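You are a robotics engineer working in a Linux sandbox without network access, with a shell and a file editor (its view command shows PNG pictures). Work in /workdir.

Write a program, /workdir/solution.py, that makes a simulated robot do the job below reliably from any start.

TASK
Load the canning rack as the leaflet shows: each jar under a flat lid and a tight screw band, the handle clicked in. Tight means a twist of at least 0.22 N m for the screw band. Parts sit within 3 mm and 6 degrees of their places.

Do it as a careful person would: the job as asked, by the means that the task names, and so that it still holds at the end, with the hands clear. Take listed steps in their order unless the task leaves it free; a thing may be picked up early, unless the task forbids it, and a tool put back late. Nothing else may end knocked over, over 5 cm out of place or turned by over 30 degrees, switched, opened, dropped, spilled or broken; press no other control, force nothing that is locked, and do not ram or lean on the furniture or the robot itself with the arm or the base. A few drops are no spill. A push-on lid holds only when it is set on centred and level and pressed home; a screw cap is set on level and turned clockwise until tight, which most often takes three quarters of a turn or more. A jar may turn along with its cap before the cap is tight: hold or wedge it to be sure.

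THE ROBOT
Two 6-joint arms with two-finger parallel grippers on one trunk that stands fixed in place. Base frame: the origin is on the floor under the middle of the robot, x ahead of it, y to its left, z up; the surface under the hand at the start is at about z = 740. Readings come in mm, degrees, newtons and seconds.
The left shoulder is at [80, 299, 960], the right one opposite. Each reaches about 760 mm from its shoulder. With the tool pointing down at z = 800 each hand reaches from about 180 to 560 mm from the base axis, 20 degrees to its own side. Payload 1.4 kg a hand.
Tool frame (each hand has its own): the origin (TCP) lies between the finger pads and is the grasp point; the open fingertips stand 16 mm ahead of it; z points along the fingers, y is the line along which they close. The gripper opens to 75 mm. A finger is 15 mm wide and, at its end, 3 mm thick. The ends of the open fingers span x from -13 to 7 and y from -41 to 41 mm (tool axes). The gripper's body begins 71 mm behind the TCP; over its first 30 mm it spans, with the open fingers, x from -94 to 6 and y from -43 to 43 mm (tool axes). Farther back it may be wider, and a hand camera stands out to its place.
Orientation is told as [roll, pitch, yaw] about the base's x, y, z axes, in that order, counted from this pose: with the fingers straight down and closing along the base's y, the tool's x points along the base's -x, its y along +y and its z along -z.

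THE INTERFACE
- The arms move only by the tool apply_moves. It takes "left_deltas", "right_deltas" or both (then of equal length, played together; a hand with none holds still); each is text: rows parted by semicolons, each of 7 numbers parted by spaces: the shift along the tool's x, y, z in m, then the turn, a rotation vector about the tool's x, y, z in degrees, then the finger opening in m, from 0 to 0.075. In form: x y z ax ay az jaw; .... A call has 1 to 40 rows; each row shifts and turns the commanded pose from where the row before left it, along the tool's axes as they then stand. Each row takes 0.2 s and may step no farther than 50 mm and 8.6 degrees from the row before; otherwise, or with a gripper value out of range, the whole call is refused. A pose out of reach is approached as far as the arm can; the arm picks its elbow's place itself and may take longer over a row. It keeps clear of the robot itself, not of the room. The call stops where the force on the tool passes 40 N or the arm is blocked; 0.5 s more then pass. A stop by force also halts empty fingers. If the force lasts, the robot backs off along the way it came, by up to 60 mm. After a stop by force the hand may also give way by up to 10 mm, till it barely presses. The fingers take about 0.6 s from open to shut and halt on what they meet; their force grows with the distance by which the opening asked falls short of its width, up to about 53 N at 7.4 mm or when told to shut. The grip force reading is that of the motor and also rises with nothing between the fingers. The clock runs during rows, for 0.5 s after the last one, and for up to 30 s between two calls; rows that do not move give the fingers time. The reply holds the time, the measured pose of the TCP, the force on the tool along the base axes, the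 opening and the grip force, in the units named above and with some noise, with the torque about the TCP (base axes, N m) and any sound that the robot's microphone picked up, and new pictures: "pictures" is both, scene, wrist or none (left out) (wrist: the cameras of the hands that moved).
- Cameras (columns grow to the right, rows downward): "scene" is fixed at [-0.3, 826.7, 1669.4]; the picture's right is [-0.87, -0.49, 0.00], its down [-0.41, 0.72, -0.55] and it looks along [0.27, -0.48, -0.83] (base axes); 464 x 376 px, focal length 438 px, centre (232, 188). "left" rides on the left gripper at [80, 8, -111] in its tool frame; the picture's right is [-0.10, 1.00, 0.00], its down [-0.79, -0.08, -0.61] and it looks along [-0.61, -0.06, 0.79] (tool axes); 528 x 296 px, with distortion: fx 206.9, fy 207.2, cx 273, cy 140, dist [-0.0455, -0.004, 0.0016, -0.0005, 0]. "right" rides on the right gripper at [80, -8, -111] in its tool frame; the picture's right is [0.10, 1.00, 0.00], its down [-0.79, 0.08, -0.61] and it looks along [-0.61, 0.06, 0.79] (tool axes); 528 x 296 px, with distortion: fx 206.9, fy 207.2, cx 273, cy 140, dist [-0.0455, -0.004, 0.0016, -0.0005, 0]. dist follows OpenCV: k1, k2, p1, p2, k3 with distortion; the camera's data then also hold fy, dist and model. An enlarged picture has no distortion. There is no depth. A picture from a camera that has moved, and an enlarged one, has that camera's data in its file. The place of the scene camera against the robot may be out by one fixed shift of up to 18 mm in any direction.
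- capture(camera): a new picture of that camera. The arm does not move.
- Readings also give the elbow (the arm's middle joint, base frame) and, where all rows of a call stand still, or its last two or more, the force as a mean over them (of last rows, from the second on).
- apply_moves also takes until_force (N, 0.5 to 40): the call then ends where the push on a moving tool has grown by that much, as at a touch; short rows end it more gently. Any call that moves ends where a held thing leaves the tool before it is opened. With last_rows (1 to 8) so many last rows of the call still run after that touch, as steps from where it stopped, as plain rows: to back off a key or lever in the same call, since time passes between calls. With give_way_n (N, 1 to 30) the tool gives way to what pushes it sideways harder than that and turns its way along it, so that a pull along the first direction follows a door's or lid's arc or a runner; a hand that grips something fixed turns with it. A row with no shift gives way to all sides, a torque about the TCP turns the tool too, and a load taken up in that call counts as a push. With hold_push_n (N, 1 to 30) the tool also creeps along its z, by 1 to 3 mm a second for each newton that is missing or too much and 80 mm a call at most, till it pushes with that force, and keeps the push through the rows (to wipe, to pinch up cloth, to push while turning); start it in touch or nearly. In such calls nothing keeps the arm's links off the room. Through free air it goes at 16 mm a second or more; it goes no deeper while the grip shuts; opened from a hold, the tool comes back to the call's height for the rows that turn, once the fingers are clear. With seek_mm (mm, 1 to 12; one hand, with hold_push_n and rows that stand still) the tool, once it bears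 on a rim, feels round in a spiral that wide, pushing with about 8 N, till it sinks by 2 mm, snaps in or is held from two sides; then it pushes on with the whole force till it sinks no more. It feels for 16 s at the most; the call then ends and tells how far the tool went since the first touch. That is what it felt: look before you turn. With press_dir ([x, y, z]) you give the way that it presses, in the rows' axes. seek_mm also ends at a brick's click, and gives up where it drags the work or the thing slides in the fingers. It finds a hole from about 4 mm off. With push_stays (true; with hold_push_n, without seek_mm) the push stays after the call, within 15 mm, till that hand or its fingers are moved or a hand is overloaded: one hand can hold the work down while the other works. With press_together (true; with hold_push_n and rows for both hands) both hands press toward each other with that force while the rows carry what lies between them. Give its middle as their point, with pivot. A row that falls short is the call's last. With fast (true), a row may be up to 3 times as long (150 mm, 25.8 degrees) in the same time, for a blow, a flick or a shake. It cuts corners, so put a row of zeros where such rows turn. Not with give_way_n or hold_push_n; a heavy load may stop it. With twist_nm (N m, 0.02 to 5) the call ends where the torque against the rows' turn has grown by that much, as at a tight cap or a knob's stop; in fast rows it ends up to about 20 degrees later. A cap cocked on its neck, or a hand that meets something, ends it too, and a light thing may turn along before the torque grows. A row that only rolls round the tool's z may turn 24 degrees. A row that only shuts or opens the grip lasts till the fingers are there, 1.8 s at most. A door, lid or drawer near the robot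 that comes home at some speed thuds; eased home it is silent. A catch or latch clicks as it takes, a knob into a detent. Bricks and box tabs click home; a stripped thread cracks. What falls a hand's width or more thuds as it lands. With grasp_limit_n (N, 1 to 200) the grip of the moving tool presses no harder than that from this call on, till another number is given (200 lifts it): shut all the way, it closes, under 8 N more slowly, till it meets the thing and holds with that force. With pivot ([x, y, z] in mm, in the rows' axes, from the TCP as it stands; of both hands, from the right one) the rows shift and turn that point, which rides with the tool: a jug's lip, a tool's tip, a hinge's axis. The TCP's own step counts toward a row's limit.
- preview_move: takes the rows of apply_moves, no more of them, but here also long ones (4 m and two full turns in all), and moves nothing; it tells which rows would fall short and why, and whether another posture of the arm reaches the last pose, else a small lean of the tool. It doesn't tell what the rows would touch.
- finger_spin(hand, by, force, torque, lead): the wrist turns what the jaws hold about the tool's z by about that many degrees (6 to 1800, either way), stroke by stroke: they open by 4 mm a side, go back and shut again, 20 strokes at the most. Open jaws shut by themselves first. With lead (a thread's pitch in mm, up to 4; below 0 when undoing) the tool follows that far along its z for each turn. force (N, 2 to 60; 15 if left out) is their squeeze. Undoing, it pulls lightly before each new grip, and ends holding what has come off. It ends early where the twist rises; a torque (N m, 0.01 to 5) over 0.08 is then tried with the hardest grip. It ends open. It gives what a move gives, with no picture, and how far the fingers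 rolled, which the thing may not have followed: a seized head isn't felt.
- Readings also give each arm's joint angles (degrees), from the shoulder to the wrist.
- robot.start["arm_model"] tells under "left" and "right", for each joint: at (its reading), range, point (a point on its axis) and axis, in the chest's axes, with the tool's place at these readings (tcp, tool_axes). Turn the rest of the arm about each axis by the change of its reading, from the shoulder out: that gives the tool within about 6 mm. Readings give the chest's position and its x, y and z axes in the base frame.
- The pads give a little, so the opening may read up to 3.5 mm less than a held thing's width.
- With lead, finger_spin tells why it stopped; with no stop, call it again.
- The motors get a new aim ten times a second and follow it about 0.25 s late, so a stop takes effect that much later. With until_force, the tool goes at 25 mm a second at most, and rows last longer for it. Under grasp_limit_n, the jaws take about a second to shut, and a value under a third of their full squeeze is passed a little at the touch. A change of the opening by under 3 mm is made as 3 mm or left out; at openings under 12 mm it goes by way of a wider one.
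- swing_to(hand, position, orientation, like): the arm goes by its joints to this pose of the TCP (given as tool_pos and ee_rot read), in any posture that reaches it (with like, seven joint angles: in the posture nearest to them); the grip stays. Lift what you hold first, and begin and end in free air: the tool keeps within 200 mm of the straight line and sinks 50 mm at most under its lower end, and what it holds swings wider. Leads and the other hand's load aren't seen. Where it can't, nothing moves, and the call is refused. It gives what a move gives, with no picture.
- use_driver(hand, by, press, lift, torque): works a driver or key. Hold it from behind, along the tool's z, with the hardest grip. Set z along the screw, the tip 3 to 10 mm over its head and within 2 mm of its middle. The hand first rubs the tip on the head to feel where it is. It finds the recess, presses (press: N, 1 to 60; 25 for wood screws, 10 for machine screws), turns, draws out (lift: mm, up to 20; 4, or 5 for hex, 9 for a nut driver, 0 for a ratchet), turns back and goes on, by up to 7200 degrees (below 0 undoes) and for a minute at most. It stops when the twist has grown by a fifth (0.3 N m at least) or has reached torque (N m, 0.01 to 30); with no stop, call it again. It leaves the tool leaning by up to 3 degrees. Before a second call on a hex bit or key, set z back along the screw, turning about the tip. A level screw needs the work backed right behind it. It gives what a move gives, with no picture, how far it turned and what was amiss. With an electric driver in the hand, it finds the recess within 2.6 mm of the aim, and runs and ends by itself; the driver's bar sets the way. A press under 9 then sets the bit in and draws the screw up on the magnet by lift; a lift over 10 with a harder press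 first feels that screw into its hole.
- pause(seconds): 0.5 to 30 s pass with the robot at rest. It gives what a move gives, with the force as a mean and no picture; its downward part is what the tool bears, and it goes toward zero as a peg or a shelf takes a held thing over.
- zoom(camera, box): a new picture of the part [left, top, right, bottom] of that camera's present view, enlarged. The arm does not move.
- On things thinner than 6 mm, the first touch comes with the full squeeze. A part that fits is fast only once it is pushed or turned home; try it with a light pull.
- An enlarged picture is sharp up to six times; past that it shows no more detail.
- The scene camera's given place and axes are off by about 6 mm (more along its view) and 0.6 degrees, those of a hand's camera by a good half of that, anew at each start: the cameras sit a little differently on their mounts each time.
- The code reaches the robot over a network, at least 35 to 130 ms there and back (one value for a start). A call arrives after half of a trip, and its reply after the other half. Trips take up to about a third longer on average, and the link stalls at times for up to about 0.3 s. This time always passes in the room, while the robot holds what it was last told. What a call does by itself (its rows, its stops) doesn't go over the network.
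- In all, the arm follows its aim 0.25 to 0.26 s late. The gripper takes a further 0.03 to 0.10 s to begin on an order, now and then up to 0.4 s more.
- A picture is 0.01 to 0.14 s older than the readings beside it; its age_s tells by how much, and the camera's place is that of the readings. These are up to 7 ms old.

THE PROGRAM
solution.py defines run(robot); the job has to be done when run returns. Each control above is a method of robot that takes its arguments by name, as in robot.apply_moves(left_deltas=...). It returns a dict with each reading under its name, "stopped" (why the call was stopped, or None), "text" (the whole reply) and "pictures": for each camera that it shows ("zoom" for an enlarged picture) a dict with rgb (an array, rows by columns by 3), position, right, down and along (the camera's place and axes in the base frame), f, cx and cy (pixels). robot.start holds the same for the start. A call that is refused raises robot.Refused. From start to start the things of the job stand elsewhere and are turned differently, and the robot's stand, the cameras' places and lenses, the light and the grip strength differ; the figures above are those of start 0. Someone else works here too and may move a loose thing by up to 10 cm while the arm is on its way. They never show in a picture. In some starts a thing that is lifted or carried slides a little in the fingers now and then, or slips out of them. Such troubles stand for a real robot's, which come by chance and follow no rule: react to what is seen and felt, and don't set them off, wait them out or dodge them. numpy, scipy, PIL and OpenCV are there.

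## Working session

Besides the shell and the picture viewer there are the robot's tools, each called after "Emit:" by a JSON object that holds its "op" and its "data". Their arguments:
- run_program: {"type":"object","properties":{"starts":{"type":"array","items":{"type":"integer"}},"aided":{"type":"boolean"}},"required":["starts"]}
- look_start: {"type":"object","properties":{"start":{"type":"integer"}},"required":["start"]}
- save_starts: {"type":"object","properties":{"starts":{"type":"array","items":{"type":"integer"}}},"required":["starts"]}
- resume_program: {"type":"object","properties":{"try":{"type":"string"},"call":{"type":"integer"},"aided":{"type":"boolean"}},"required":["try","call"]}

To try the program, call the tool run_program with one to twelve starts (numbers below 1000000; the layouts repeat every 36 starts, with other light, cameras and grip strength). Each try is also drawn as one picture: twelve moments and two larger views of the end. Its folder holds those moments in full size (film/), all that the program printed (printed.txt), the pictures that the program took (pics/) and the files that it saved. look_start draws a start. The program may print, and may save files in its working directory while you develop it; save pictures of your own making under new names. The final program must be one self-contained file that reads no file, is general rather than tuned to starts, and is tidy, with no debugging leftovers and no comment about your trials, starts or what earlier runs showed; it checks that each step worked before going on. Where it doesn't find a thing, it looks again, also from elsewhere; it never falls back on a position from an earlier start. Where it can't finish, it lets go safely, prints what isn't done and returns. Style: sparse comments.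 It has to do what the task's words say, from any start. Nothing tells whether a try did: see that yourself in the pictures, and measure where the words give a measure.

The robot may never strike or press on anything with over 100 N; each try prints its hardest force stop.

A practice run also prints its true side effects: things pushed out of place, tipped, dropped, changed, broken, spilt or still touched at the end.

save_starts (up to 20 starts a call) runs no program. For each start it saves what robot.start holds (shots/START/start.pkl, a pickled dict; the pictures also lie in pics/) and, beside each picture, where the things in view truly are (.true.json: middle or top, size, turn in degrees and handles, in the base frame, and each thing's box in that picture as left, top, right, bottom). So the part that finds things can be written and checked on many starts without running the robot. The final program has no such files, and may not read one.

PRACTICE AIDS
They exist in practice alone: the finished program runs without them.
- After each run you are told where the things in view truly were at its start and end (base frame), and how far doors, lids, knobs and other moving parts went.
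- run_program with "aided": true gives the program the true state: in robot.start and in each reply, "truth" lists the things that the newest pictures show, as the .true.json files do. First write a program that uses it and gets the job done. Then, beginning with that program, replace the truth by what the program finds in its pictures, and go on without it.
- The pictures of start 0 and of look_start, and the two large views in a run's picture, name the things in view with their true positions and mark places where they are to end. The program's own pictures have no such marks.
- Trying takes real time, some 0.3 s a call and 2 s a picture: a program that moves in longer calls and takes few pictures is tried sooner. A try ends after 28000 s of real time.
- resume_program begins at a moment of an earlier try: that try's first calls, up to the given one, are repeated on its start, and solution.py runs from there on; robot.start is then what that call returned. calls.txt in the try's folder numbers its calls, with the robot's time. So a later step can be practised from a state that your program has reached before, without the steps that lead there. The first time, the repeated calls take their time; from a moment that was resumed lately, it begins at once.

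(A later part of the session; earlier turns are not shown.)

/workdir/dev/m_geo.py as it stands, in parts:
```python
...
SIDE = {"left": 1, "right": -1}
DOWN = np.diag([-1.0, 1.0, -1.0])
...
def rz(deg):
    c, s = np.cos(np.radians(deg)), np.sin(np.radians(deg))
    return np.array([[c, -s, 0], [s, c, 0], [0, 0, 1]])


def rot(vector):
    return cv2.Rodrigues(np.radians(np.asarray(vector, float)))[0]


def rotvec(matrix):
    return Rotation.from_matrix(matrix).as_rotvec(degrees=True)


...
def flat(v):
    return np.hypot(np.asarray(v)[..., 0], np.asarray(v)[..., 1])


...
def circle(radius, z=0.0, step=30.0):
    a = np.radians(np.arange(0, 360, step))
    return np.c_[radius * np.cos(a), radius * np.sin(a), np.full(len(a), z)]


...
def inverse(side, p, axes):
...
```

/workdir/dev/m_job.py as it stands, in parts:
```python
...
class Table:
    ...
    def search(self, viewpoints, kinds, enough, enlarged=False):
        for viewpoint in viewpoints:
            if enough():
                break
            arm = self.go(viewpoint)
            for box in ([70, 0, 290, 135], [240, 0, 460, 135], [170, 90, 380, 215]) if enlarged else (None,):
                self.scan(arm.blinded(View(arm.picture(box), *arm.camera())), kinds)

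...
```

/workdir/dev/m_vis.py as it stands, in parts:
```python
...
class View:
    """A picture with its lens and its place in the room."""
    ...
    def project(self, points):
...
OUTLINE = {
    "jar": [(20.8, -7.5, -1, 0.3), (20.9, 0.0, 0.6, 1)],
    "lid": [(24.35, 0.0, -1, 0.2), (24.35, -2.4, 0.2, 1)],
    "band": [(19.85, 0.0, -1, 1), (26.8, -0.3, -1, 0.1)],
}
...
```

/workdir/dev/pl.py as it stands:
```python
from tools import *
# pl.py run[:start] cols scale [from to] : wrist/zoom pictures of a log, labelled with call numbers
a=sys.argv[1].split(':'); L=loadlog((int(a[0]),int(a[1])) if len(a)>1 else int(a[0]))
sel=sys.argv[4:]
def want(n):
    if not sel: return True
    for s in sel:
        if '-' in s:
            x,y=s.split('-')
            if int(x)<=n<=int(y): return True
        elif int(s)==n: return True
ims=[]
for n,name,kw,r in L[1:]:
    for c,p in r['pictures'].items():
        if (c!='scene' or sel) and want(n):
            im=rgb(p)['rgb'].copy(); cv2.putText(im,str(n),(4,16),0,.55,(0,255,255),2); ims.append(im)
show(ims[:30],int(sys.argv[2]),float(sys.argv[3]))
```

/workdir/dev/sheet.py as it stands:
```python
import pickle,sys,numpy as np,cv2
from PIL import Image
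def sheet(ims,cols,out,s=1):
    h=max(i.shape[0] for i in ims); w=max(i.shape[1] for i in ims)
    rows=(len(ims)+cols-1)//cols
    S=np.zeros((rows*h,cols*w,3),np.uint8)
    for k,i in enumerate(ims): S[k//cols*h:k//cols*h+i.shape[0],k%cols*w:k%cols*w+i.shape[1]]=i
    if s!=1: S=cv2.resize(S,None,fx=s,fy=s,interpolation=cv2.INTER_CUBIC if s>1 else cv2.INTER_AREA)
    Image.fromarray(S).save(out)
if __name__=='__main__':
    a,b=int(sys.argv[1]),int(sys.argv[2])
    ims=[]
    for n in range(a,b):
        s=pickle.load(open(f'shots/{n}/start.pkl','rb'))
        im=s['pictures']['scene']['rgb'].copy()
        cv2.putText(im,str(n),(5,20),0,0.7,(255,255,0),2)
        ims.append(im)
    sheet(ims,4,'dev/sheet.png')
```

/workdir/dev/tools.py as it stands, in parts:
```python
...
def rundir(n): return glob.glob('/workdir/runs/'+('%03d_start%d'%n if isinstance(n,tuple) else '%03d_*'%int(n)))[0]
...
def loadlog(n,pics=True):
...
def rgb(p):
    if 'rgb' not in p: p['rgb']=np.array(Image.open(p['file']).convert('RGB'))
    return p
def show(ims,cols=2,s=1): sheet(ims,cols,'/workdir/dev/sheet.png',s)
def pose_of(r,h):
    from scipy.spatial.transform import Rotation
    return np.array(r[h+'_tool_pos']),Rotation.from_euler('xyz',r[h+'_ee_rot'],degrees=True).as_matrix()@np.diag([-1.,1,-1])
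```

```bash
cd /workdir; for s in 2 6 7; do echo "=== $s"; grep -v -E "travel|scan|things|cal " runs/018_start$s/notes.txt | cut -c1-330; done
```

```text
=== 2
2 2s == prepare
46 64s == load_jar 1
49 73s locate jar [384.3 462.1 823.2] 0.89 0.00 True
49 73s pick jar [384.3 462.1 823.2] (0.00 27.03 10)
53 79s at [-0.80 -0.31 -0.75]
54 81s width 54.90
57 85s hold [-4.8 -0.0 -14.7] [-4.8 -0.1 -14.7] 0.92 [-0.02 -0.10 0.00]
58 85s track 13 [1.4 2.6 0.1] 747.02
71 102s over ring [0.0 -0.3 -2.7]
72 104s in ring [-1.6 -0.5 -17.4]
74 107s down [-0.56 -0.39 -1.12]
77 110s locate jar [573.5 340.9 819.2] 0.94 0.00 True
77 110s == load_lid 1
79 114s locate lid [367.2 28.6 770.4] 0.93 0.41 True
79 114s pick lid [367.2 28.6 770.4] (7.25 -25.47 15)
93 132s at [-0.78 0.31 -1.41]
94 133s width 47.10
97 138s hold [-0.6 -0.0 11.1] [-1.1 -0.3 10.5] 1.03 [0.84 -0.64 -0.00]
97 138s target jar [573.5 337.9 818.5] [1.7 -3.7 -2.5] 0.99 [0.00 0.00 0.00]
117 164s lid at 6.32 [0.07 -0.19 0.99]
120 167s locate lid [571.8 339.6 821.5] 0.97 0.28 True
120 167s lid off [-1.7 1.7 0.5] 0.28
120 167s == load_band 1
122 171s locate band [410.8 36.1 763.2] 0.87 0.29 True
122 171s pick band [410.8 36.1 763.2] (0.00 -36.25 10)
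126 176s at [0.3 0.0 -1.6]
127 178s width 53.00
130 183s hold [-0.2 -0.0 4.9] [0.4 0.0 3.9] 0.99 [0.22 -0.35 -0.00]
130 183s target lid [572.8 340.1 821.8] [0.9 -1.5 -1.6] 0.97 [-1.0 1.7 0.0]
149 207s band down [-0.1 -0.1 10.0]
154 213s band down [2.9 -0.0 12.9]
159 220s band down [1.8 0.0 9.4]
160 225s first stroke 145.00 [-3.4 1.8 0.8] [0.00 -0.13 0.06]
162 227s strokes 10 180.00
164 229s locate band [569.0 341.2 830.2] 0.85 0.88 False
164 229s band height None
164 229s EXC the band did not stay on its jar
164 229s == handle
166 234s locate handle [604.7 461.4 909.4] 0.67
168 236s locate handle [604.8 460.9 911.8] 0.77
168 236s pick handle [604.8 460.9 911.8] (20.00 16.50 30)
182 254s at [-0.1 0.1 -3.4]
183 255s width 25.70
189 262s track 9 [-2.0 0.2 0.1] 746.56
201 274s over socket [0.3 0.2 12.0]
202 277s touch [-0.75 0.49 -0.10] (2.00 0.00 2.30)
204 !! apply_moves None ['the left tool went since the first touch: [6.0, -2.0, -1.0]']
204 295s seek [32.8 -7.3 -0.8] (0.20 1.40 8.30)
206 !! apply_moves stopped in row 15 (left hand): the arm was blocked; the commanded pose is now the measured one ['stops so far: 1', 'stopped in row 15 (left hand): the arm was blocked; the commanded pose is now the measured one']
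206 299s push [126.2 -14.4 0.7] (0.60 -0.30 0.50)
208 !! swing_to None ['stops so far: 1']
208 300s resync [127.7 -14.0 2.4] (0.50 -0.10 -0.10)
209 !! apply_moves None ['heard: thud', 'stops so far: 1']
210 !! apply_moves None ['stops so far: 1']
211 303s locate handle [648.9 244.9 912.9] 0.06
212 303s track 0 [0.00 0.00 0.00] 747.00
212 303s end
=== 6
54 2s == prepare
96 69s == load_jar 1
99 77s locate jar [300.0 395.5 824.4] 0.85 0.00 True
99 77s pick jar [300.0 395.5 824.4] (0.00 21.42 10)
103 83s at [-0.81 -0.53 -0.65]
104 84s width 54.90
107 89s hold [-5.0 0.0 -14.5] [-5.0 0.1 -15.0] 0.85 [-0.13 -0.25 0.00]
108 89s track 13 [0.21 1.34 -0.18] 746.14
113 96s over ring [0.4 -0.2 3.5]
114 98s in ring [-0.3 -0.7 -12.4]
116 101s down [-0.46 0.02 0.50]
119 105s locate jar [491.3 269.1 820.6] 0.94 0.00 True
119 105s == load_lid 1
121 108s locate lid [320.4 -23.5 771.6] 0.99 2.03 True
121 108s pick lid [320.4 -23.5 771.6] (0.00 -50.49 10)
123 112s at [0.09 -0.43 -0.65]
124 113s width 46.80
127 118s hold [0.8 0.0 11.3] [1.7 -0.0 10.2] 0.94 [0.14 -0.12 -0.00]
127 118s target jar [491.2 266.8 819.1] [0.8 -2.8 -1.1] 1.00 [0.00 -0.00 0.00]
162 163s lid at 5.79 [0.21 -0.26 1.47]
165 168s locate lid [491.3 264.6 824.9] 0.98 6.95 True
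165 168s lid off [0.1 -2.2 4.8] 6.95
165 168s == load_band 1
167 172s locate band [445.6 -115.6 765.5] 0.86 0.66 True
167 172s pick band [445.6 -115.6 765.5] (12.25 -31.41 20)
178 187s at [0.4 0.5 -2.9]
179 189s width 53.00
182 194s hold [-0.3 -0.0 4.0] [0.9 0.2 2.8] 0.91 [0.83 0.21 -0.00]
182 194s target lid [490.6 265.4 823.4] [0.2 -4.3 0.9] 0.97 [-7.3 -0.2 0.0]
193 209s band down [0.0 0.1 6.3]
195 212s band down [0.2 0.1 5.9]
199 217s band down [-0.2 0.2 6.1]
200 222s first stroke 150.00 [0.3 3.4 -0.6] [0.07 -0.14 0.07]
202 224s strokes 5 190.00
204 226s locate band [490.5 269.2 830.7] 0.90 0.22 False
204 226s band height [-0.0 3.8 7.2]
216 247s regrip [0.3 -0.2 -3.4] 53.40
217 253s stroke 340.00 [-1.9 5.3 -0.3] [0.05 -0.35 0.07]
234 280s regrip [0.4 -0.1 -5.8] 53.90
235 286s stroke 530.00 [-2.5 7.6 -4.6] [-0.01 -0.32 0.10]
252 312s regrip [-1.6 -0.1 -6.7] 53.40
253 318s stroke 720.00 [-1.8 7.0 -5.7] [0.09 -0.27 0.12]
257 322s locate band [489.6 270.3 826.4] 0.92 0.22 False
257 322s band height [-0.9 4.9 3.0]
270 345s regrip [-0.7 0.3 -2.7] 53.50
271 351s stroke 910.00 [-3.1 6.3 -1.9] [0.13 -0.28 0.13]
275 355s locate band [488.5 271.4 826.6] 0.92 0.46 False
275 355s band height [-2.1 6.1 3.2]
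288 376s regrip [1.29 0.98 -1.01] 53.90
289 383s stroke 1100.00 [-3.6 4.3 -0.2] [0.05 -0.32 0.10]
293 387s locate band [488.7 271.3 826.4] 0.93 0.29 False
293 387s band height [-1.9 5.9 3.0]
300 400s regrip [0.67 0.09 -0.64] 53.40
301 407s stroke 1290.00 [-2.7 6.8 -0.3] [0.07 -0.28 0.16]
305 411s locate band [489.7 271.2 826.5] 0.93 0.43 False
305 411s band height [-0.9 5.9 3.1]
325 442s regrip [0.3 -1.0 -1.8] 53.50
326 448s stroke 1480.00 [-2.4 7.2 -1.0] [0.15 -0.30 0.09]
328 450s EXC the band does not go down its thread
330 452s == handle
332 457s locate handle [549.9 400.4 910.9] 0.64
332 457s pick handle [549.9 400.4 910.9] (5.00 11.21 15)
342 471s at [0.58 -0.62 0.06]
343 472s width 25.70
349 479s track 16 [0.30 0.12 0.18] 747.05
367 500s over socket [-0.4 -0.2 10.9]
368 503s touch [8.7 -2.3 -2.5] (0.50 -0.80 7.10)
370 !! apply_moves None ['the left tool went since the first touch: [-4.0, -3.1, -0.2]']
370 520s seek [13.2 -4.7 -2.4] (1.80 -0.40 7.90)
372 524s push [106.0 -29.1 -6.7] (2.10 -0.60 15.40)
374 525s resync [114.2 -31.0 -2.2] (-0.70 -0.60 2.30)
377 528s locate handle [540.5 153.0 913.6] 0.00
378 528s track 8 [-0.29 0.33 -0.25] 747.35
378 528s end
=== 7
2 2s == prepare
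46 63s == load_jar 4
49 71s locate jar [398.1 452.1 825.7] 0.94 0.00 True
51 73s locate jar [397.2 453.1 825.9] 0.86 0.00 True
51 73s pick jar [397.2 453.1 825.9] (0.00 24.22 10)
55 78s at [0.2 0.1 -2.0]
56 80s width 55.10
59 84s hold [-4.2 0.0 -16.1] [-4.1 -0.1 -16.8] 0.92 [-0.22 0.08 0.00]
60 84s track 14 [-1.8 2.0 0.6] 745.06
66 92s over ring [0.2 -0.4 2.3]
67 94s in ring [-0.0 -0.4 -11.8]
72 101s down [-0.50 -0.09 0.34]
75 105s locate jar [497.0 167.6 817.1] 0.95 0.00 True
75 105s == load_lid 4
77 108s locate lid [365.1 29.4 769.3] 0.92 1.14 True
79 110s locate lid [363.6 27.9 770.5] 0.97 1.74 True
79 110s pick lid [363.6 27.9 770.5] (0.00 -41.57 10)
91 125s at [-0.47 0.20 -1.00]
92 126s width 46.90
95 130s hold [1.4 0.0 10.8] [-1.1 -0.2 12.4] 1.01 [-0.89 0.90 0.01]
95 130s target jar [495.0 165.2 816.7] [-0.6 -3.9 -2.3] 0.94 [0.00 0.00 0.00]
122 164s lid at 4.14 [0.06 -0.10 0.99]
125 168s locate lid [497.0 169.4 820.1] 0.99 0.19 True
125 168s lid off [2.0 4.2 1.0] 0.19
125 168s == load_band 4
127 172s locate band [445.1 -62.6 762.5] 0.36 7.99 False
127 172s EXC the band is not where it was
127 172s == handle
129 177s locate handle [616.7 465.8 912.0] 0.61
131 179s locate handle [617.3 465.4 912.5] 0.89
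131 179s pick handle [617.3 465.4 912.5] (24.00 16.59 34)
140 191s at [-0.9 -0.0 -9.0]
141 192s width 25.50
147 198s track 9 [0.33 -0.61 -0.59] 746.53
152 202s over socket [-0.1 0.3 16.0]
153 205s touch [-0.6 0.6 -1.7] (-0.20 0.10 -0.20)
155 !! apply_moves None ['the left tool went since the first touch: [-6.3, -3.2, -1.3]']
155 222s seek [18.9 -0.1 -0.8] (3.30 0.10 5.40)
157 !! apply_moves stopped in row 15 (left hand): the arm was blocked; the commanded pose is now the measured one ['stops so far: 1', 'stopped in row 15 (left hand): the arm was blocked; the commanded pose is now the measured one']
157 227s push [104.1 -11.0 7.5] (-0.20 -0.40 2.00)
159 !! swing_to None ['stops so far: 1']
159 227s resync [105.3 -10.6 8.7] (-0.30 0.10 0.00)
160 !! apply_moves None ['heard: thud', 'stops so far: 1']
161 !! apply_moves None ['stops so far: 1']
162 231s locate handle [552.3 228.4 920.9] 0.03
163 231s track 0 [0.00 0.00 0.00] 747.00
163 231s end
```

```bash
cd /workdir/dev; python3 pl.py 18:6 3 1 345-379
```

```text
(no output)
```

View /workdir/dev/sheet.png

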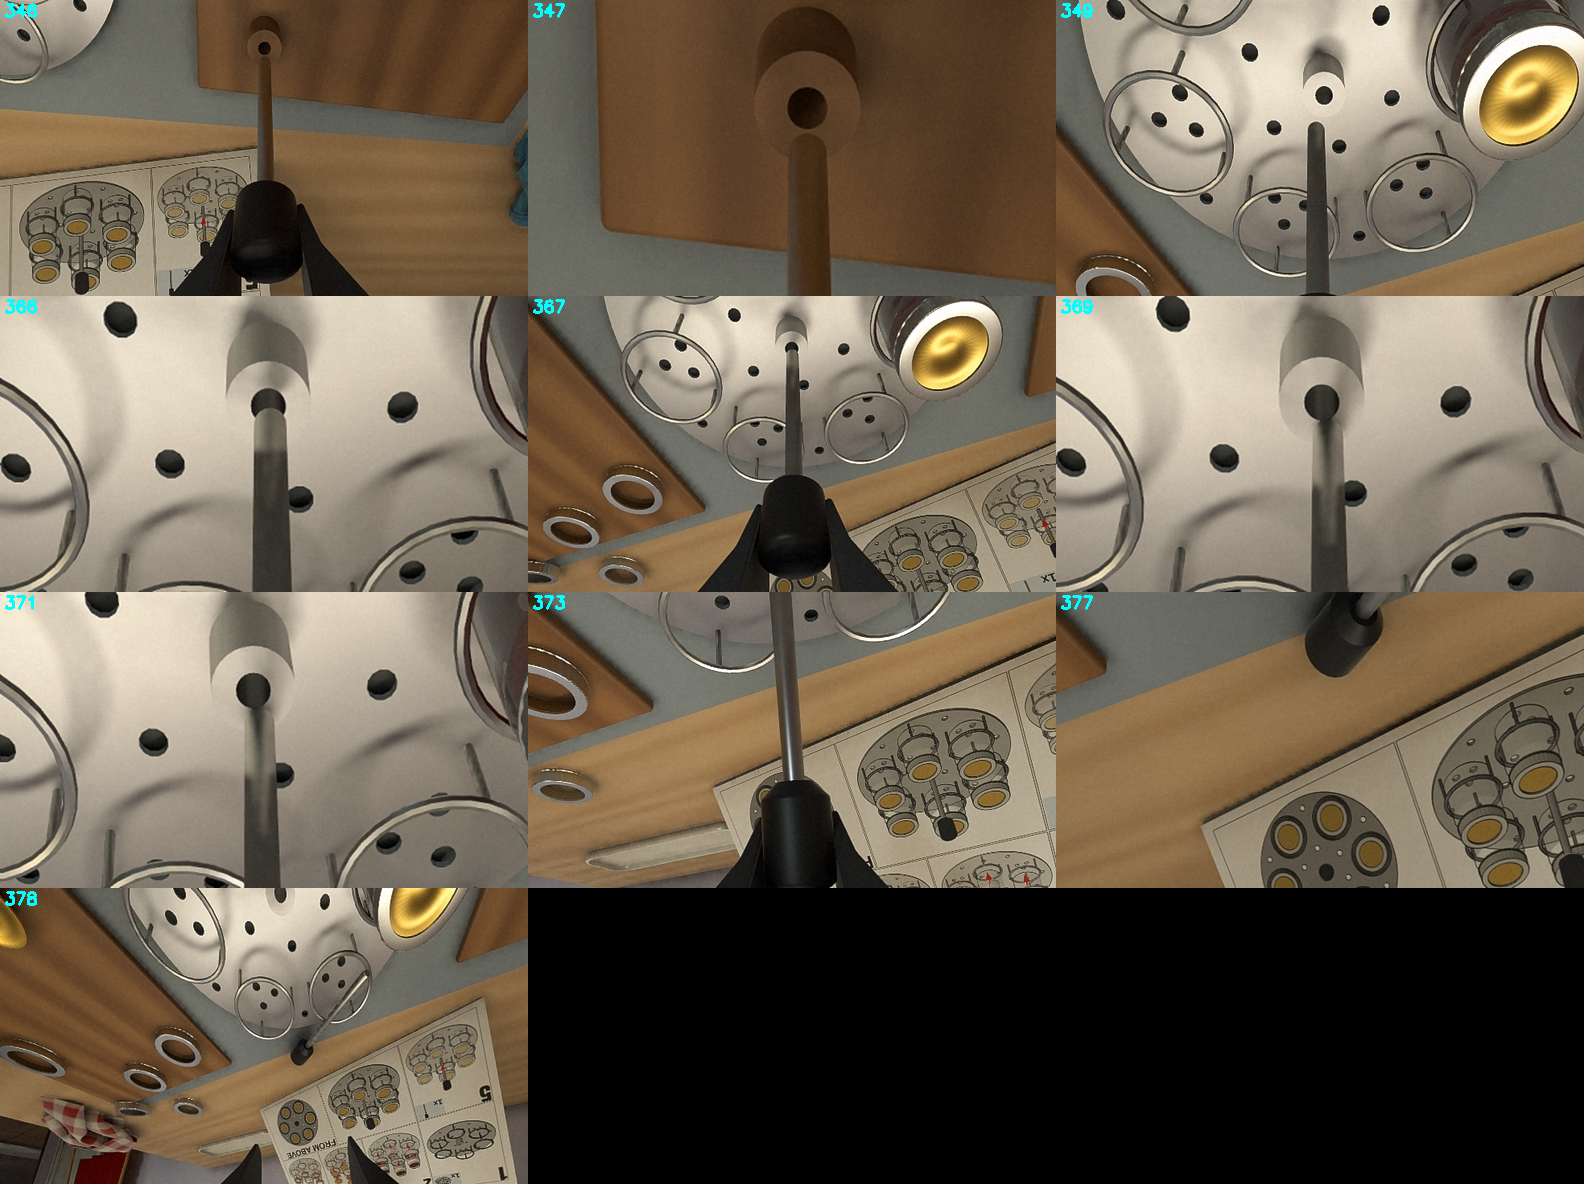

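```bash
cd /workdir/dev; cat > e8.py <<'EOF'
from tools import *
exec(open('m_geo.py').read())
for s in (6,7):
    L=loadlog((18,s),False)
    p0,a0=pose_of(L[0][3],'left'); pic=L[0][3]['pictures']['left']; ax=lambda p:np.array([p[k] for k in('right','down','along')]).T
    m=a0.T@(np.array(pic['position'])-p0); ma=a0.T@ax(pic); last=None
    for n,name,kw,r in L[1:]:
        if 'left_tool_pos' in r: last=pose_of(r,'left')
        if name in('zoom','capture') and kw['camera']=='left' and n<200:
            pic=list(r['pictures'].values())[0]; A=ax(pic)@ma.T; P=np.array(pic['position'])-A@m
            print(s,n,name,P-last[0],rotvec(A@last[1].T),pic.get('age_s'),list(r.keys())[:4] if n<12 else '')
L=loadlog((18,6),False)
for n,name,kw,r in L[3:54]:
    import re
    m=re.search(r'rows? (\d+)',r['text'].split('\n',1)[-1] if 0 else r['text']); print(r['note'],r['text'][:150] if n<5 else '',[ (380-8*(int(a)-1),b[:14]) for a,b in re.findall(r'row (\d+): ([^;]*)',r['text'])][:2])
EOF
python3 e8.py
```

```text
6 57 zoom [-0.35  0.65  0.18] [0.03 0.06 0.08] 0.04 
6 58 capture [-0.24  0.65  0.18] [0.03 0.05 0.08] 0.039 
6 60 zoom [-0.    0.01 -0.32] [0.04 0.13 0.02] 0.018 
6 62 zoom [-0.27  0.03  0.04] [-0.    0.01  0.  ] 0.037 
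6 64 zoom [-0.22  0.15  0.13] [-0.1   0.04 -0.03] 0.031 
6 66 zoom [-0.32  0.18  0.03] [-0.01 -0.09 -0.01] 0.032 
6 68 zoom [0.06 0.38 0.06] [-0.03 -0.01  0.08] 0.03 
6 70 capture [ 0.06 -0.3   0.06] [-0.01  0.08  0.01] 0.032 
6 72 capture [0.24 0.06 0.06] [-0.05  0.02  0.01] 0.036 
6 74 capture [ 0.25  0.06 -0.03] [-0.06  0.05  0.04] 0.046 
6 76 capture [ 0.16  0.29 -0.17] [0.02 0.11 0.05] 0.03 
6 99 zoom [ 0.04  0.17 -0.13] [-0.04  0.04 -0.  ] 0.03 
6 107 zoom [-0.11  0.05  0.03] [0.02 0.05 0.09] 0.023 
6 108 zoom [-0.11  0.05  0.04] [0.02 0.05 0.09] 0.019 
6 119 zoom [-0.2  -0.34  0.11] [ 0.03  0.03 -0.  ] 0.046 
6 121 zoom [-0.08  0.21  0.18] [-0.03 -0.04 -0.  ] 0.042 
6 127 zoom [-0.29 -0.09 -0.1 ] [-0.06  0.02  0.01] 0.049 
6 165 zoom [-0.3   0.03  0.03] [0.04 0.04 0.08] 0.026 
6 167 zoom [-0.4   0.05  0.38] [-0.08 -0.02  0.01] 0.037 
6 182 zoom [ 0.06 -0.08 -0.01] [-0.07  0.07  0.07] 0.027 
7 5 zoom [0.34 0.49 0.1 ] [-0.    0.03 -0.05] 0.032 ['stopped', 'text', '2.60 times; it has an f, cx and cy of its own', 'truth']
7 6 capture [0.36 0.49 0.1 ] [-0.    0.03 -0.05] 0.052 ['stopped', 'text', 'taken', 'truth']
7 8 capture [0.31 0.15 0.29] [ 0.04  0.03 -0.07] 0.041 ['stopped', 'text', 'taken', 'truth']
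7 10 zoom [-0.5  -0.16  0.54] [ 0.13  0.05 -0.02] 0.025 ['stopped', 'text', '2.15 times; it has an f, cx and cy of its own', 'truth']
7 12 zoom [0.07 0.16 0.42] [ 0.12 -0.   -0.05] 0.023 
7 14 zoom [0.18 0.24 0.2 ] [ 0.08  0.03 -0.02] 0.039 
7 16 zoom [ 0.87 -0.48 -0.19] [ 0.06  0.1  -0.05] 0.032 
7 18 zoom [0.34 0.2  0.32] [ 0.03  0.01 -0.03] 0.022 
7 20 capture [0.05 0.5  0.23] [ 0.08 -0.01 -0.  ] 0.034 
7 22 capture [-0.13  0.45  0.25] [ 0.04 -0.03 -0.11] 0.039 
7 24 capture [-0.3   0.06  0.43] [ 0.02  0.02 -0.06] 0.048 
7 26 capture [-0.27 -0.09  0.58] [ 0.13  0.03 -0.09] 0.023 
7 49 zoom [0.01 0.03 0.41] [ 0.05  0.08 -0.08] 0.024 
7 51 zoom [-0.    0.03  0.19] [-0.02  0.04 -0.09] 0.048 
7 59 zoom [0.47 0.39 0.19] [-0.01  0.03 -0.12] 0.03 
7 60 zoom [0.45 0.5  0.18] [-0.    0.04 -0.11] 0.043 
7 75 zoom [0.39 0.04 0.39] [ 0.08  0.06 -0.02] 0.031 
7 77 zoom [ 0.71 -0.2   0.46] [ 0.02  0.04 -0.09] 0.029 
7 79 zoom [ 0.58 -0.06  0.04] [-0.03  0.1  -0.06] 0.05 
7 95 zoom [0.38 0.05 0.43] [ 0.03  0.06 -0.08] 0.02 
7 125 zoom [ 0.4  -0.03  0.36] [ 0.03  0.04 -0.01] 0.035 
7 127 zoom [ 0.85 -0.43  0.04] [-0.03  0.1  -0.12] 0.032 
7 129 zoom [-0.22 -0.17  0.06] [ 0.11  0.   -0.09] 0.034 
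7 131 zoom [-0.39  0.09  0.44] [ 0.14  0.05 -0.04] 0.048 
7 144 zoom [-0.24  0.14  0.13] [ 0.07  0.05 -0.04] 0.051 
7 145 zoom [-0.24  0.14  0.13] [ 0.07  0.05 -0.04] 0.045 
7 147 zoom [0.04 0.13 0.15] [ 0.08  0.04 -0.07] 0.047 
7 151 zoom [ 0.29  0.33 -0.07] [ 0.09  0.03 -0.03] 0.037 
7 152 zoom [ 0.29  0.34 -0.08] [ 0.09  0.04 -0.03] 0.041 
7 154 zoom [ 0.22 -0.12  0.47] [ 0.09 -0.05 -0.06] 0.043 
7 156 zoom [-0.06  0.01 -0.03] [ 0.11  0.07 -0.06] 0.036 
7 158 zoom [-0.06  0.03 -0.  ] [ 0.16  0.01 -0.04] 0.049 
7 162 zoom [ 0.    0.09 -0.02] [ 0.15  0.06 -0.05] 0.023 
7 163 zoom [ 0.    0.1  -0.02] [ 0.15  0.06 -0.05] 0.036 
(-45, 850, -10, 0) left hand would fall short: row 25, 26, 27, 28, 29, 30, 31, 32, 33, 34, 35 (row 25: the arm would meet the robot's body; short by 10.0 mm and 0.0 degr [(188, 'the arm would ')]
(-45, 850, 0, 0) left hand would fall short: row 25, 26, 27, 28, 29, 30, 31, 32, 33, 34, 35 (row 25: the arm would meet the robot's body; short by 10.0 mm and 0.0 degr [(188, 'the arm would ')]
(-45, 850, 10, 0)  [(188, 'the arm would ')]
(-45, 850, 45, 0)  [(212, 'the arm would ')]
(-45, 850, 5, 45)  [(148, 'the arm would ')]
(-45, 850, 5, -45)  [(204, 'the arm would ')]
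(-45, 850, 5, 90)  [(188, 'the arm would ')]
(-45, 850, 5, -90)  [(204, 'the arm would ')]
(0, 780, -20, 0)  [(108, 'the arm would ')]
(0, 780, -10, 0)  [(124, 'the arm would ')]
(0, 780, 0, 0)  [(132, 'the arm would ')]
(0, 780, 10, 0)  [(156, 'the arm would ')]
(0, 780, 25, 0)  [(244, 'the arm would ')]
(0, 780, 45, 0)  [(260, 'the arm would ')]
(0, 780, 5, 45)  [(148, 'the arm would ')]
(0, 780, 5, -45)  [(148, 'the arm would ')]
(0, 780, 5, 90)  [(164, 'the arm would ')]
(0, 780, 5, -90)  [(164, 'the arm would ')]
(0, 780, 25, 60)  [(188, 'the arm would ')]
(0, 780, 25, -60)  [(164, 'the arm would ')]
(0, 850, -20, 0)  [(380, 'joint 4 at its')]
(0, 850, -10, 0)  [(140, 'the arm would ')]
(0, 850, 0, 0)  [(164, 'the arm would ')]
(0, 850, 10, 0)  [(180, 'the arm would ')]
(0, 850, 25, 0)  [(196, 'the arm would ')]
(0, 850, 45, 0)  [(196, 'the arm would ')]
(0, 850, 5, 45)  [(132, 'the arm would ')]
(0, 850, 5, -45)  [(132, 'the arm would ')]
(0, 850, 5, 90)  [(140, 'the arm would ')]
(0, 850, 5, -90)  [(140, 'the arm would ')]
(0, 850, 25, 60)  [(140, 'the arm would ')]
(0, 850, 25, -60)  [(140, 'the arm would ')]
(0, 940, -20, 0)  [(380, 'joint 4 at its')]
(0, 940, -10, 0)  [(380, 'joint 4 at its')]
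(0, 940, 0, 0)  [(108, 'the arm would ')]
(0, 940, 10, 0)  [(132, 'the arm would ')]
(0, 940, 25, 0)  [(180, 'the arm would ')]
(0, 940, 45, 0)  [(228, 'the arm would ')]
(0, 940, 5, 45)  []
(0, 940, 5, -45)  []
(0, 940, 5, 90)  [(116, 'the arm would ')]
(0, 940, 5, -90)  [(108, 'the arm would ')]
(0, 940, 25, 60)  [(116, 'the arm would ')]
(0, 940, 25, -60)  [(116, 'the arm would ')]
(45, 850, -10, 0)  [(156, 'the arm would ')]
(45, 850, 0, 0)  [(156, 'the arm would ')]
(45, 850, 10, 0)  [(180, 'the arm would ')]
(45, 850, 45, 0)  [(228, 'the arm would ')]
(45, 850, 5, 45)  [(188, 'the arm would ')]
(45, 850, 5, -45)  [(148, 'the arm would ')]
(45, 850, 5, 90)  [(204, 'the arm would ')]
```

```bash
cd /workdir/dev; cat > e9.py <<'EOF'
from tools import *
import re
exec(open('m_geo.py').read())
NAMES={'jar':'jelly','lid':'lid','band':'band'}
for run,s in ((18,2),(18,6),(18,7),(17,6),(17,10)):
    L=loadlog((run,s),False); sense=np.zeros(6); q0=None; S={}
    for n,name,kw,r in L:
        if 'left_tool_pos' in r:
            q=inverse(1,*pose_of(r,'left'))
            if q0 is not None: sense=np.clip(sense+(q-q0)/.3,-1,1)
            q0=q
        S[n]=sense.copy(),q0
    for l in open(rundir((run,s))+'/notes.txt'):
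        m=re.match(r'(\d+) \S+ (locate|target) (jar|lid|band) \[([^\]]*)\]',l)
        if m and run==18:
            n=int(m[1]); c=np.array(m[4].split(),float); T=[t for t in L[n][3]['truth'] if NAMES[m[3]] in t['name'] and flat(np.array(t['centre'])-c)<10]
            if T: print(run,s,n,m[2],m[3],T[0]['centre'],((c-T[0]['centre'])@rz(-S[n][1][0])-[0,0,{'jar':37,'lid':2.3,'band':7}[m[3]]]).round(1),S[n][0].round(1),S[n][1].round(0))
        m=re.match(r'(\d+) \S+ track (\d+) \[([^\]]*)\]',l)
        if m and int(m[2])>4: n=int(m[1]); print(run,s,n,'track',m[2],m[3],S[n][0].round(1))
    f=open(rundir((run,s))+'/states.pkl','rb'); pickle.load(f); st=pickle.load(f)[1]; print('model',st['left']['model'],st['job']['rack'])
EOF
python3 e9.py
```

```text
18 2 49 locate jar [383.0, 461.0, 787.0] [ 1.7  0.4 -0.8] [ 1.   1.   1.  -1.  -1.   0.2] [-27.  22. 103.  44.  91.  -1.]
18 2 58 track 13 1.4 2.6 0.1 [ 1.   1.  -1.   1.  -1.   0.3]
18 2 77 locate jar [572.0, 341.0, 784.0] [ 1.5 -0.2 -1.8] [-1.   1.  -1.   1.  -0.9 -1. ] [-4. 65. 29. 72. 91. -1.]
18 2 79 locate lid [368.0, 30.0, 770.0] [ 0.3 -1.6 -1.9] [ 1. -1.  1. -1.  1.  1.] [ 41.  33. 102.  29.  94.  14.]
18 2 97 target jar [572.0, 341.0, 784.0] [ 1.2 -3.2 -2.5] [-1.  1. -1.  1. -1. -1.] [-5. 63. 30. 70. 91. -0.]
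18 2 120 locate lid [571.0, 341.0, 821.0] [ 0.7 -1.5 -1.8] [ 0.9 -1.  -1.   1.   0.6 -1. ] [-4. 55. 46. 63. 91. -0.]
18 2 122 locate band [412.0, 36.0, 757.0] [-1.  -0.7 -0.8] [ 1. -1.  1. -1. -1.  1.] [38. 44. 83. 41. 90.  0.]
18 2 130 target lid [571.0, 341.0, 821.0] [ 1.7 -1.1 -1.5] [-1.  1. -1.  1.  1.  1.] [ -8.  61.  33.  79. 100.  56.]
18 2 164 locate band [569.0, 342.0, 823.0] [-0.  -0.8  0.2] [ 1.  -1.  -1.   1.  -0.9 -1. ] [ -2.  62.  33.  83.  81. -83.]
18 2 189 track 9 -2.0 0.2 0.1 [ 1.  -1.   1.  -1.  -0.6  1. ]
model [-0.04  0.98 -0.98  2.33 -1.21  0.86  0.   -0.02 -0.02 -0.82 -0.67 -0.   -0.12 -0.04 -0.03 -0.03 -0.06 -0.07  0.72 -0.29 -0.27 -0.09 -0.43  0.02  4.99  3.37 -3.9   0.36
 -0.96] [579.08 254.43  35.78]
18 6 99 locate jar [300.0, 394.0, 787.0] [0.6 1.4 0.4] [ 1. -1.  1. -1. -1. -1.] [-22.   3. 128.  39.  88.  -2.]
18 6 108 track 13 0.21 1.34 -0.18 [ 1.   1.  -1.   1.  -1.   0.7]
18 6 119 locate jar [489.0, 269.0, 784.0] [ 2.3  0.2 -0.4] [ 0.7 -1.  -1.   1.  -0.8  0.7] [ 4. 39. 78. 52. 88. -2.]
18 6 121 locate lid [318.0, -20.0, 770.0] [ 4.2 -0.4 -0.7] [ 1.  -1.   1.  -1.   0.1  1. ] [51. 37. 91. 41. 88. -2.]
18 6 127 target jar [489.0, 269.0, 784.0] [ 2.3 -2.1 -1.9] [-1.   1.  -1.   1.   0.2 -1. ] [ 3. 43. 66. 61. 88. -2.]
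18 6 165 locate lid [489.0, 264.0, 823.0] [ 2.3  0.8 -0.4] [ 0.8 -1.  -1.   1.   0.4 -1. ] [ 4. 40. 74. 57. 88. -2.]
18 6 167 locate band [443.0, -114.0, 757.0] [2.9 0.8 1.5] [ 1.  1. -1.  1.  1.  1.] [47. 77. 20. 62. 94. 13.]
18 6 182 target lid [489.0, 264.0, 823.0] [ 1.5  1.5 -1.9] [-1. -1.  1. -1.  1.  1.] [  4.  35.  80.  55. 106.  57.]
18 6 204 locate band [490.0, 269.0, 822.0] [0.5 0.2 1.7] [-1.  -1.  -1.   1.  -0.9 -0.9] [  2.  40.  75.  67.  70. -93.]
18 6 257 locate band [489.0, 270.0, 818.0] [0.6 0.4 1.4] [ 1.  -1.  -1.   1.  -0.6 -1. ] [  8.  39.  78.  63.  84. -93.]
18 6 275 locate band [488.0, 271.0, 818.0] [0.4 0.5 1.6] [ 1.  -1.  -1.   1.  -0.3 -1. ] [  8.  39.  79.  63.  84. -93.]
18 6 293 locate band [488.0, 271.0, 818.0] [0.7 0.4 1.4] [ 1.  -1.  -1.   1.  -0.7 -0.7] [  8.  38.  79.  63.  84. -93.]
18 6 305 locate band [489.0, 271.0, 818.0] [0.7 0.3 1.5] [ 1.  -1.  -1.   1.  -0.7 -0.9] [  8.  39.  79.  63.  84. -93.]
18 6 349 track 16 0.30 0.12 0.18 [ 1. -1.  1. -1. -1.  1.]
18 6 378 track 8 -0.29 0.33 -0.25 [ 1. -1. -1.  1.  1.  1.]
model [ 0.04 -0.36 -0.11  0.11  1.29  1.7   0.   -0.03 -0.03 -0.62 -0.71 -0.   -0.14 -0.03 -0.01 -0.04 -0.07 -0.06  0.43  0.17  0.24 -0.14 -0.34 -0.04  0.34 -2.82 -0.23  0.41
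 -0.08] [477.77 184.22  21.81]
18 7 49 locate jar [394.0, 451.0, 787.0] [ 4.2 -0.6  1.7] [ 1.  1.  1. -1. -1. -1.] [-24.  29.  96.  46.  91.   3.]
18 7 51 locate jar [394.0, 451.0, 787.0] [3.8 0.6 1.9] [ 0.2 -1.   1.   0.8 -0.7 -0.4] [-24.  27.  98.  47.  91.   3.]
18 7 60 track 14 -1.8 2.0 0.6 [ 1.  1. -1.  1. -1. -1.]
18 7 75 locate jar [497.0, 170.0, 784.0] [ 0.7 -2.3 -3.9] [-0.6 -1.  -1.   1.  -0.5  0.5] [17. 46. 67. 57. 91.  3.]
18 7 77 locate lid [368.0, 30.0, 770.0] [-1.8 -2.3 -3. ] [ 1.  -1.   1.  -1.  -1.   0.6] [40. 39. 93. 39. 91.  3.]
18 7 79 locate lid [368.0, 30.0, 770.0] [-1.9 -4.5 -1.8] [ 1.  -1.  -1.   1.  -0.3  0.3] [42. 38. 90. 42. 91.  3.]
18 7 95 target jar [497.0, 170.0, 784.0] [-0.6 -5.2 -4.3] [-1.   1.  -1.   1.  -0.7 -1. ] [16. 51. 52. 67. 91.  3.]
18 7 125 locate lid [498.0, 172.0, 821.0] [-0.2 -2.8 -3.2] [ 0.7 -1.  -1.   1.   1.   0.5] [18. 44. 66. 60. 93.  4.]
18 7 147 track 9 0.33 -0.61 -0.59 [ 1.  -1.   1.  -1.  -1.  -0.2]
model [-0.01 -0.   -0.85 -0.25 -2.05 -3.07  0.   -0.05 -0.04 -0.83 -0.66  0.   -0.12 -0.06 -0.01 -0.02 -0.08 -0.07  0.95  0.18  0.08  0.51 -0.45  0.02 -4.11  1.62 -0.24  0.91
 -0.45] [530.21 245.39   6.66]
17 6 124 track 14 0.62 0.45 -0.09 [ 1.  1. -1.  1. -1.  1.]
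17 6 160 track 12 0.42 -0.28 0.28 [ 1.   0.5 -1.   1.   0.9  1. ]
model [ 0.04 -0.89 -0.14  0.55  1.35  1.68  0.   -0.05 -0.04 -0.57 -0.71 -0.   -0.14 -0.05 -0.01 -0.04 -0.07 -0.06  0.54  0.1  -0.02 -0.18 -0.42 -0.03  1.49 -2.79 -3.98  0.35
 -0.24] [477.21 184.96  21.75]
17 10 108 track 14 0.72 -0.05 0.12 [ 1.  1. -1.  1. -1.  1.]
17 10 133 track 8 -0.59 0.81 -0.18 [ 1. -1. -1.  1. -1.  1.]
model [ 0.01 -1.71  0.64  1.64 -0.97 -3.76  0.   -0.11 -0.05 -0.54 -0.71 -0.   -0.15 -0.05 -0.02 -0.04 -0.07 -0.06  0.28  0.01 -0.12 -0.07 -0.06  0.05  8.48 -0.36 -7.47  0.23
 -0.78] [452.01 183.26   6.77]
```

```bash
cd /workdir/dev; cat > seq.py <<'EOF'
from tools import *
exec(open('m_geo.py').read())
def sequence(run,s,a0,b0,hand='left'):
    L=loadlog((run,s),False); side=SIDE[hand]
    p,a=pose_of(L[0][3],hand)
    for n,name,kw,r in L[1:]:
        if name=='swing_to' and kw['hand']==hand: p=np.array(kw['position']); a=Rotation.from_euler('xyz',kw['orientation'],degrees=True).as_matrix()@DOWN
        if name=='apply_moves' and hand+'_deltas' in kw:
            for row in kw[hand+'_deltas'].split(';'):
                v=np.array(row.split(),float); p=p+a@v[:3]*1000; a=a@rot(v[3:6])
            P,A=pose_of(r,hand); q=inverse(side,P,A); qc=inverse(side,p,a)
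            if a0<=n<=b0: print(n,len(kw[hand+'_deltas'].split(';')),P,'q',q,'lead',qc-q,np.array(r.get(hand+'_mean force',r[hand+'_force'])).round(0))
        elif a0<=n<=b0: print(n,name,[(t['name'][-4:],t['centre'],t['tilt']) for t in r.get('truth',[]) if t['centre'][2]>780 and flat(np.array(t['centre'])-P)<60])
if __name__=='__main__': sequence(*map(int,sys.argv[1:5]),*sys.argv[5:])
EOF
mv seq.py sq.py; python3 sq.py 18 6 125 166; cat > e10.py <<'EOF'
from tools import *
exec(open('m_geo.py').read()); exec(open('m_vis.py').read())
def view_of(L,n):
    r=L[n][3]; p=rgb(list(r['pictures'].values())[0]); return View(p,*r['note']['camera'])
ims=[]
for s,n,k,c in ((6,127,'jar',(491.2,266.8,819.1)),(7,95,'jar',(495.0,165.2,816.7)),(2,97,'jar',(573.5,337.9,818.5)),(6,165,'lid',(491.3,264.6,824.9)),(7,127,'band',(445.1,-62.6,762.5)),(2,164,'band',(569,341.2,830.2))):
    v=view_of(loadlog((18,s)),n); c=np.array(c)
    im=cv2.resize(np.clip(v.rgb*1.3,0,255).astype(np.uint8),None,fx=1.2,fy=1.2)
    for r,z,_,_ in OUTLINE[k]:
        for p in v.project(c+circle(r,z,12)): cv2.circle(im,tuple(np.rint((p+.5)*1.2-.5).astype(int)),1,(0,255,255) if z else (0,255,0),-1)
    ims.append(im)
show(ims,3,.85)
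EOF
python3 e10.py
```

```text
125 4 [319.  -25.4 811.7] q [51.05 39.91 88.83 41.39 88.57 -1.33] lead [ 0.31 -2.32 -0.03  0.6   0.45  0.48] [ 0.  1. -2.]
126 13 [509.9 269.9 883.9] q [ 3.41 43.21 66.06 60.58 88.35 -1.96] lead [-0.03  0.95 -0.53  0.36 -0.53 -0.53] [-3.  0. -0.]
127 zoom [(' lid', [508.0, 271.0, 872.0], 0), (' jar', [489.0, 269.0, 784.0], 0)]
128 6 [491.4 267.6 839. ] q [ 3.83 41.83 78.86 50.06 88.3  -1.85] lead [ 0.26 -2.17  1.53 -0.88 -0.33  0.32] [ 3.  0. -0.]
129 3 [493.8 266.4 838.4] q [ 3.81 41.97 78.77 49.53 87.88 -1.87] lead [ 0.1  -0.79  0.55 -0.49 -0.58  0.12] [ 2.  0. -0.]
130 3 [490.2 266.2 838.3] q [ 3.84 41.94 78.85 50.27 87.81 -1.84] lead [ 0.   -0.21  0.08  0.39 -0.7   0.01] [-1.  0. -0.]
131 3 [491.1 266.4 838.5] q [ 3.8  41.94 78.81 50.12 87.8  -1.88] lead [ 0.04 -0.06  0.06 -0.86 -0.77  0.04] [-1.  0. -0.]
132 3 [492.3 265.5 838.4] q [ 3.75 41.95 78.82 49.81 87.4  -1.83] lead [ 0.06 -0.03  0.02 -0.69 -0.49 -0.04] [-1.  0. -0.]
133 4 [490.9 267.1 838.8] q [ 3.82 41.65 79.23 49.78 88.09 -1.85] lead [ 0.43 -2.04  1.19 -0.31  0.56  0.22] [3. 0. 0.]
134 3 [490.8 266.8 838.3] q [ 3.82 41.77 79.14 49.85 88.   -1.85] lead [ 0.12 -0.73  0.44 -1.   -0.64  0.06] [-1.  0.  0.]
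135 3 [493.4 266.6 838. ] q [ 3.78 41.8  79.15 49.21 87.87 -1.89] lead [ 0.08 -0.25  0.13 -0.6  -0.67  0.06] [-1.  0. -0.]
136 3 [489.7 266.6 838.4] q [ 3.67 41.73 79.2  50.05 87.5  -1.9 ] lead [ 0.13 -0.   -0.02  0.21 -0.42  0.03] [-2.  0. -0.]
137 3 [490.2 266.5 838.4] q [ 3.68 41.75 79.17 49.96 87.49 -1.9 ] lead [ 0.03 -0.02  0.03 -1.05 -0.12  0.  ] [-1.  0. -0.]
138 4 [489.7 266.8 838.8] q [ 3.87 41.58 79.36 49.92 88.11 -1.81] lead [ 0.34 -1.97  1.05 -0.    0.54  0.23] [ 3. -0. -0.]
139 3 [492.  266.4 838.2] q [ 3.82 41.67 79.34 49.36 87.88 -1.85] lead [ 0.15 -0.68  0.34 -0.59 -0.45  0.11] [ 1.  0. -0.]
140 4 [488.7 266.7 838.9] q [ 3.9  41.54 79.4  50.12 88.1  -1.88] lead [ 0.38 -1.94  1.01  0.38  0.64  0.26] [ 2.  0. -0.]
141 3 [489.9 266.4 838.3] q [ 3.85 41.67 79.31 49.88 87.9  -1.83] lead [ 0.17 -0.71  0.39 -1.12 -0.45  0.03] [ 0.  0. -0.]
142 3 [492.  266.3 838.2] q [ 3.84 41.67 79.33 49.36 87.89 -1.84] lead [ 0.06 -0.21  0.1  -1.02 -0.49  0.02] [-1. -0.  0.]
143 4 [493.1 266.3 838.5] q [ 4.01 41.59 79.39 49.07 88.37 -1.86] lead [ 0.28 -1.57  1.74 -1.1   0.37  0.26] [ 2. -0.  1.]
144 3 [492.6 265.9 838.3] q [ 4.   41.6  79.42 49.13 88.17 -1.88] lead [ 0.1  -0.48  0.49  0.92 -0.56  0.1 ] [1. 0. 1.]
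145 3 [490.5 265.9 837.8] q [ 4.02 41.65 79.47 49.54 88.19 -1.85] lead [ 0.01 -0.19  0.1   0.69 -0.71  0.01] [-0. -0. -0.]
146 3 [491.8 265.7 837.8] q [ 4.03 41.65 79.45 49.25 88.19 -1.84] lead [-0.01 -0.06  0.04 -0.65 -0.8  -0.01] [ 0. -0. -0.]
147 4 [492.7 266.1 838. ] q [ 4.04 41.34 79.93 48.57 88.37 -1.83] lead [ 0.34 -1.08  1.6  -1.23  0.31  0.25] [2. 0. 2.]
148 3 [492.3 265.8 837.9] q [ 4.05 41.37 79.92 48.67 88.28 -1.82] lead [ 0.1  -0.34  0.49  0.81 -0.59  0.07] [ 0. -0.  2.]
149 3 [491.1 265.8 837.8] q [ 4.06 41.3  80.06 48.79 88.28 -1.81] lead [ 0.02 -0.03  0.    0.81 -0.7   0.01] [-0.  0.  0.]
150 3 [490.6 265.7 837.8] q [ 4.04 41.38 79.92 49.05 88.19 -1.83] lead [ 0.02 -0.1   0.14 -1.1  -0.67  0.02] [-1. -0. -0.]
151 3 [494.7 265.7 838.1] q [ 4.03 41.41 79.79 48.25 88.26 -1.84] lead [ 0.02 -0.06  0.17 -0.51 -0.27  0.01] [-0.  0.  0.]
152 4 [494.6 265.7 838.2] q [ 4.14 41.18 80.16 47.9  88.55 -1.82] lead [ 0.22 -0.91  1.36 -0.58  0.08  0.24] [ 2. -0.  2.]
153 3 [493.2 265.7 837.9] q [ 4.09 41.28 80.07 48.3  88.36 -1.88] lead [ 0.12 -0.37  0.51  0.94 -0.41  0.13] [0. 0. 1.]
154 3 [490.5 265.9 838. ] q [ 4.09 41.24 80.11 48.89 88.38 -1.88] lead [ 0.03 -0.07  0.1   0.73 -0.48  0.04] [-0.  0. -0.]
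155 3 [491.  265.9 838.1] q [ 4.09 41.25 80.08 48.82 88.39 -1.79] lead [ 0.02 -0.03  0.07 -0.85 -0.55 -0.08] [-1.  0. -0.]
156 3 [491.1 265.9 838.1] q [ 4.08 41.27 80.04 48.84 88.39 -1.79] lead [ 0.01 -0.03  0.06 -0.98 -0.61 -0.02] [-2.  0. -0.]
157 4 [493.7 265.6 837.9] q [ 4.09 41.2  80.2  48.05 88.35 -1.87] lead [ 0.13 -0.31  1.33 -0.66 -0.28  0.25] [1. 0. 1.]
158 3 [489.6 266.  837.7] q [ 4.13 41.15 80.34 48.85 88.49 -1.84] lead [ 0.   -0.04  0.26  0.34 -0.22  0.05] [-1.  0.  0.]
159 3 [489.8 265.9 837.8] q [ 4.1  41.19 80.24 48.91 88.38 -1.87] lead [ 0.03 -0.06  0.17 -1.19 -0.48  0.04] [-1. -0. -0.]
160 3 [493.1 265.6 837.8] q [ 4.06 41.27 80.11 48.27 88.27 -1.81] lead [ 0.05 -0.09  0.18 -0.93 -0.41 -0.05] [-1.  0. -0.]
161 3 [491.6 265.6 838. ] q [ 4.12 41.2  80.18 48.57 88.37 -1.85] lead [-0.04  0.04 -0.01  0.7  -0.23  0.03] [-1.  0. -0.]
162 4 [491.9 265.2 837.7] q [ 4.17 41.2  80.25 48.4  88.38 -1.81] lead [ 0.07  0.    1.28 -1.04 -0.3   0.23] [2. 0. 3.]
163 1 [492.1 266.3 837.7] q [ 4.02 41.23 80.2  48.42 88.37 -1.85] lead [ 0.21 -0.02  1.33 -1.06 -0.29  0.28] [-0. -0.  0.]
164 10 [491.4 265.7 876.3] q [ 4.12 39.56 74.02 56.98 88.37 -1.95] lead [-0.07 -1.87 -1.11  0.94  0.15 -0.39] [ 0.  0. -1.]
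165 zoom [(' lid', [489.0, 264.0, 823.0], 7), (' jar', [488.0, 271.0, 784.0], 0)]
166 17 [ 450.7 -119.3  804.5] q [47.09 77.44 20.09 61.83 93.57 12.8 ] lead [ 0.01 -3.55  8.67 -5.12  0.53  0.48] [-1.  1.  0.]
```

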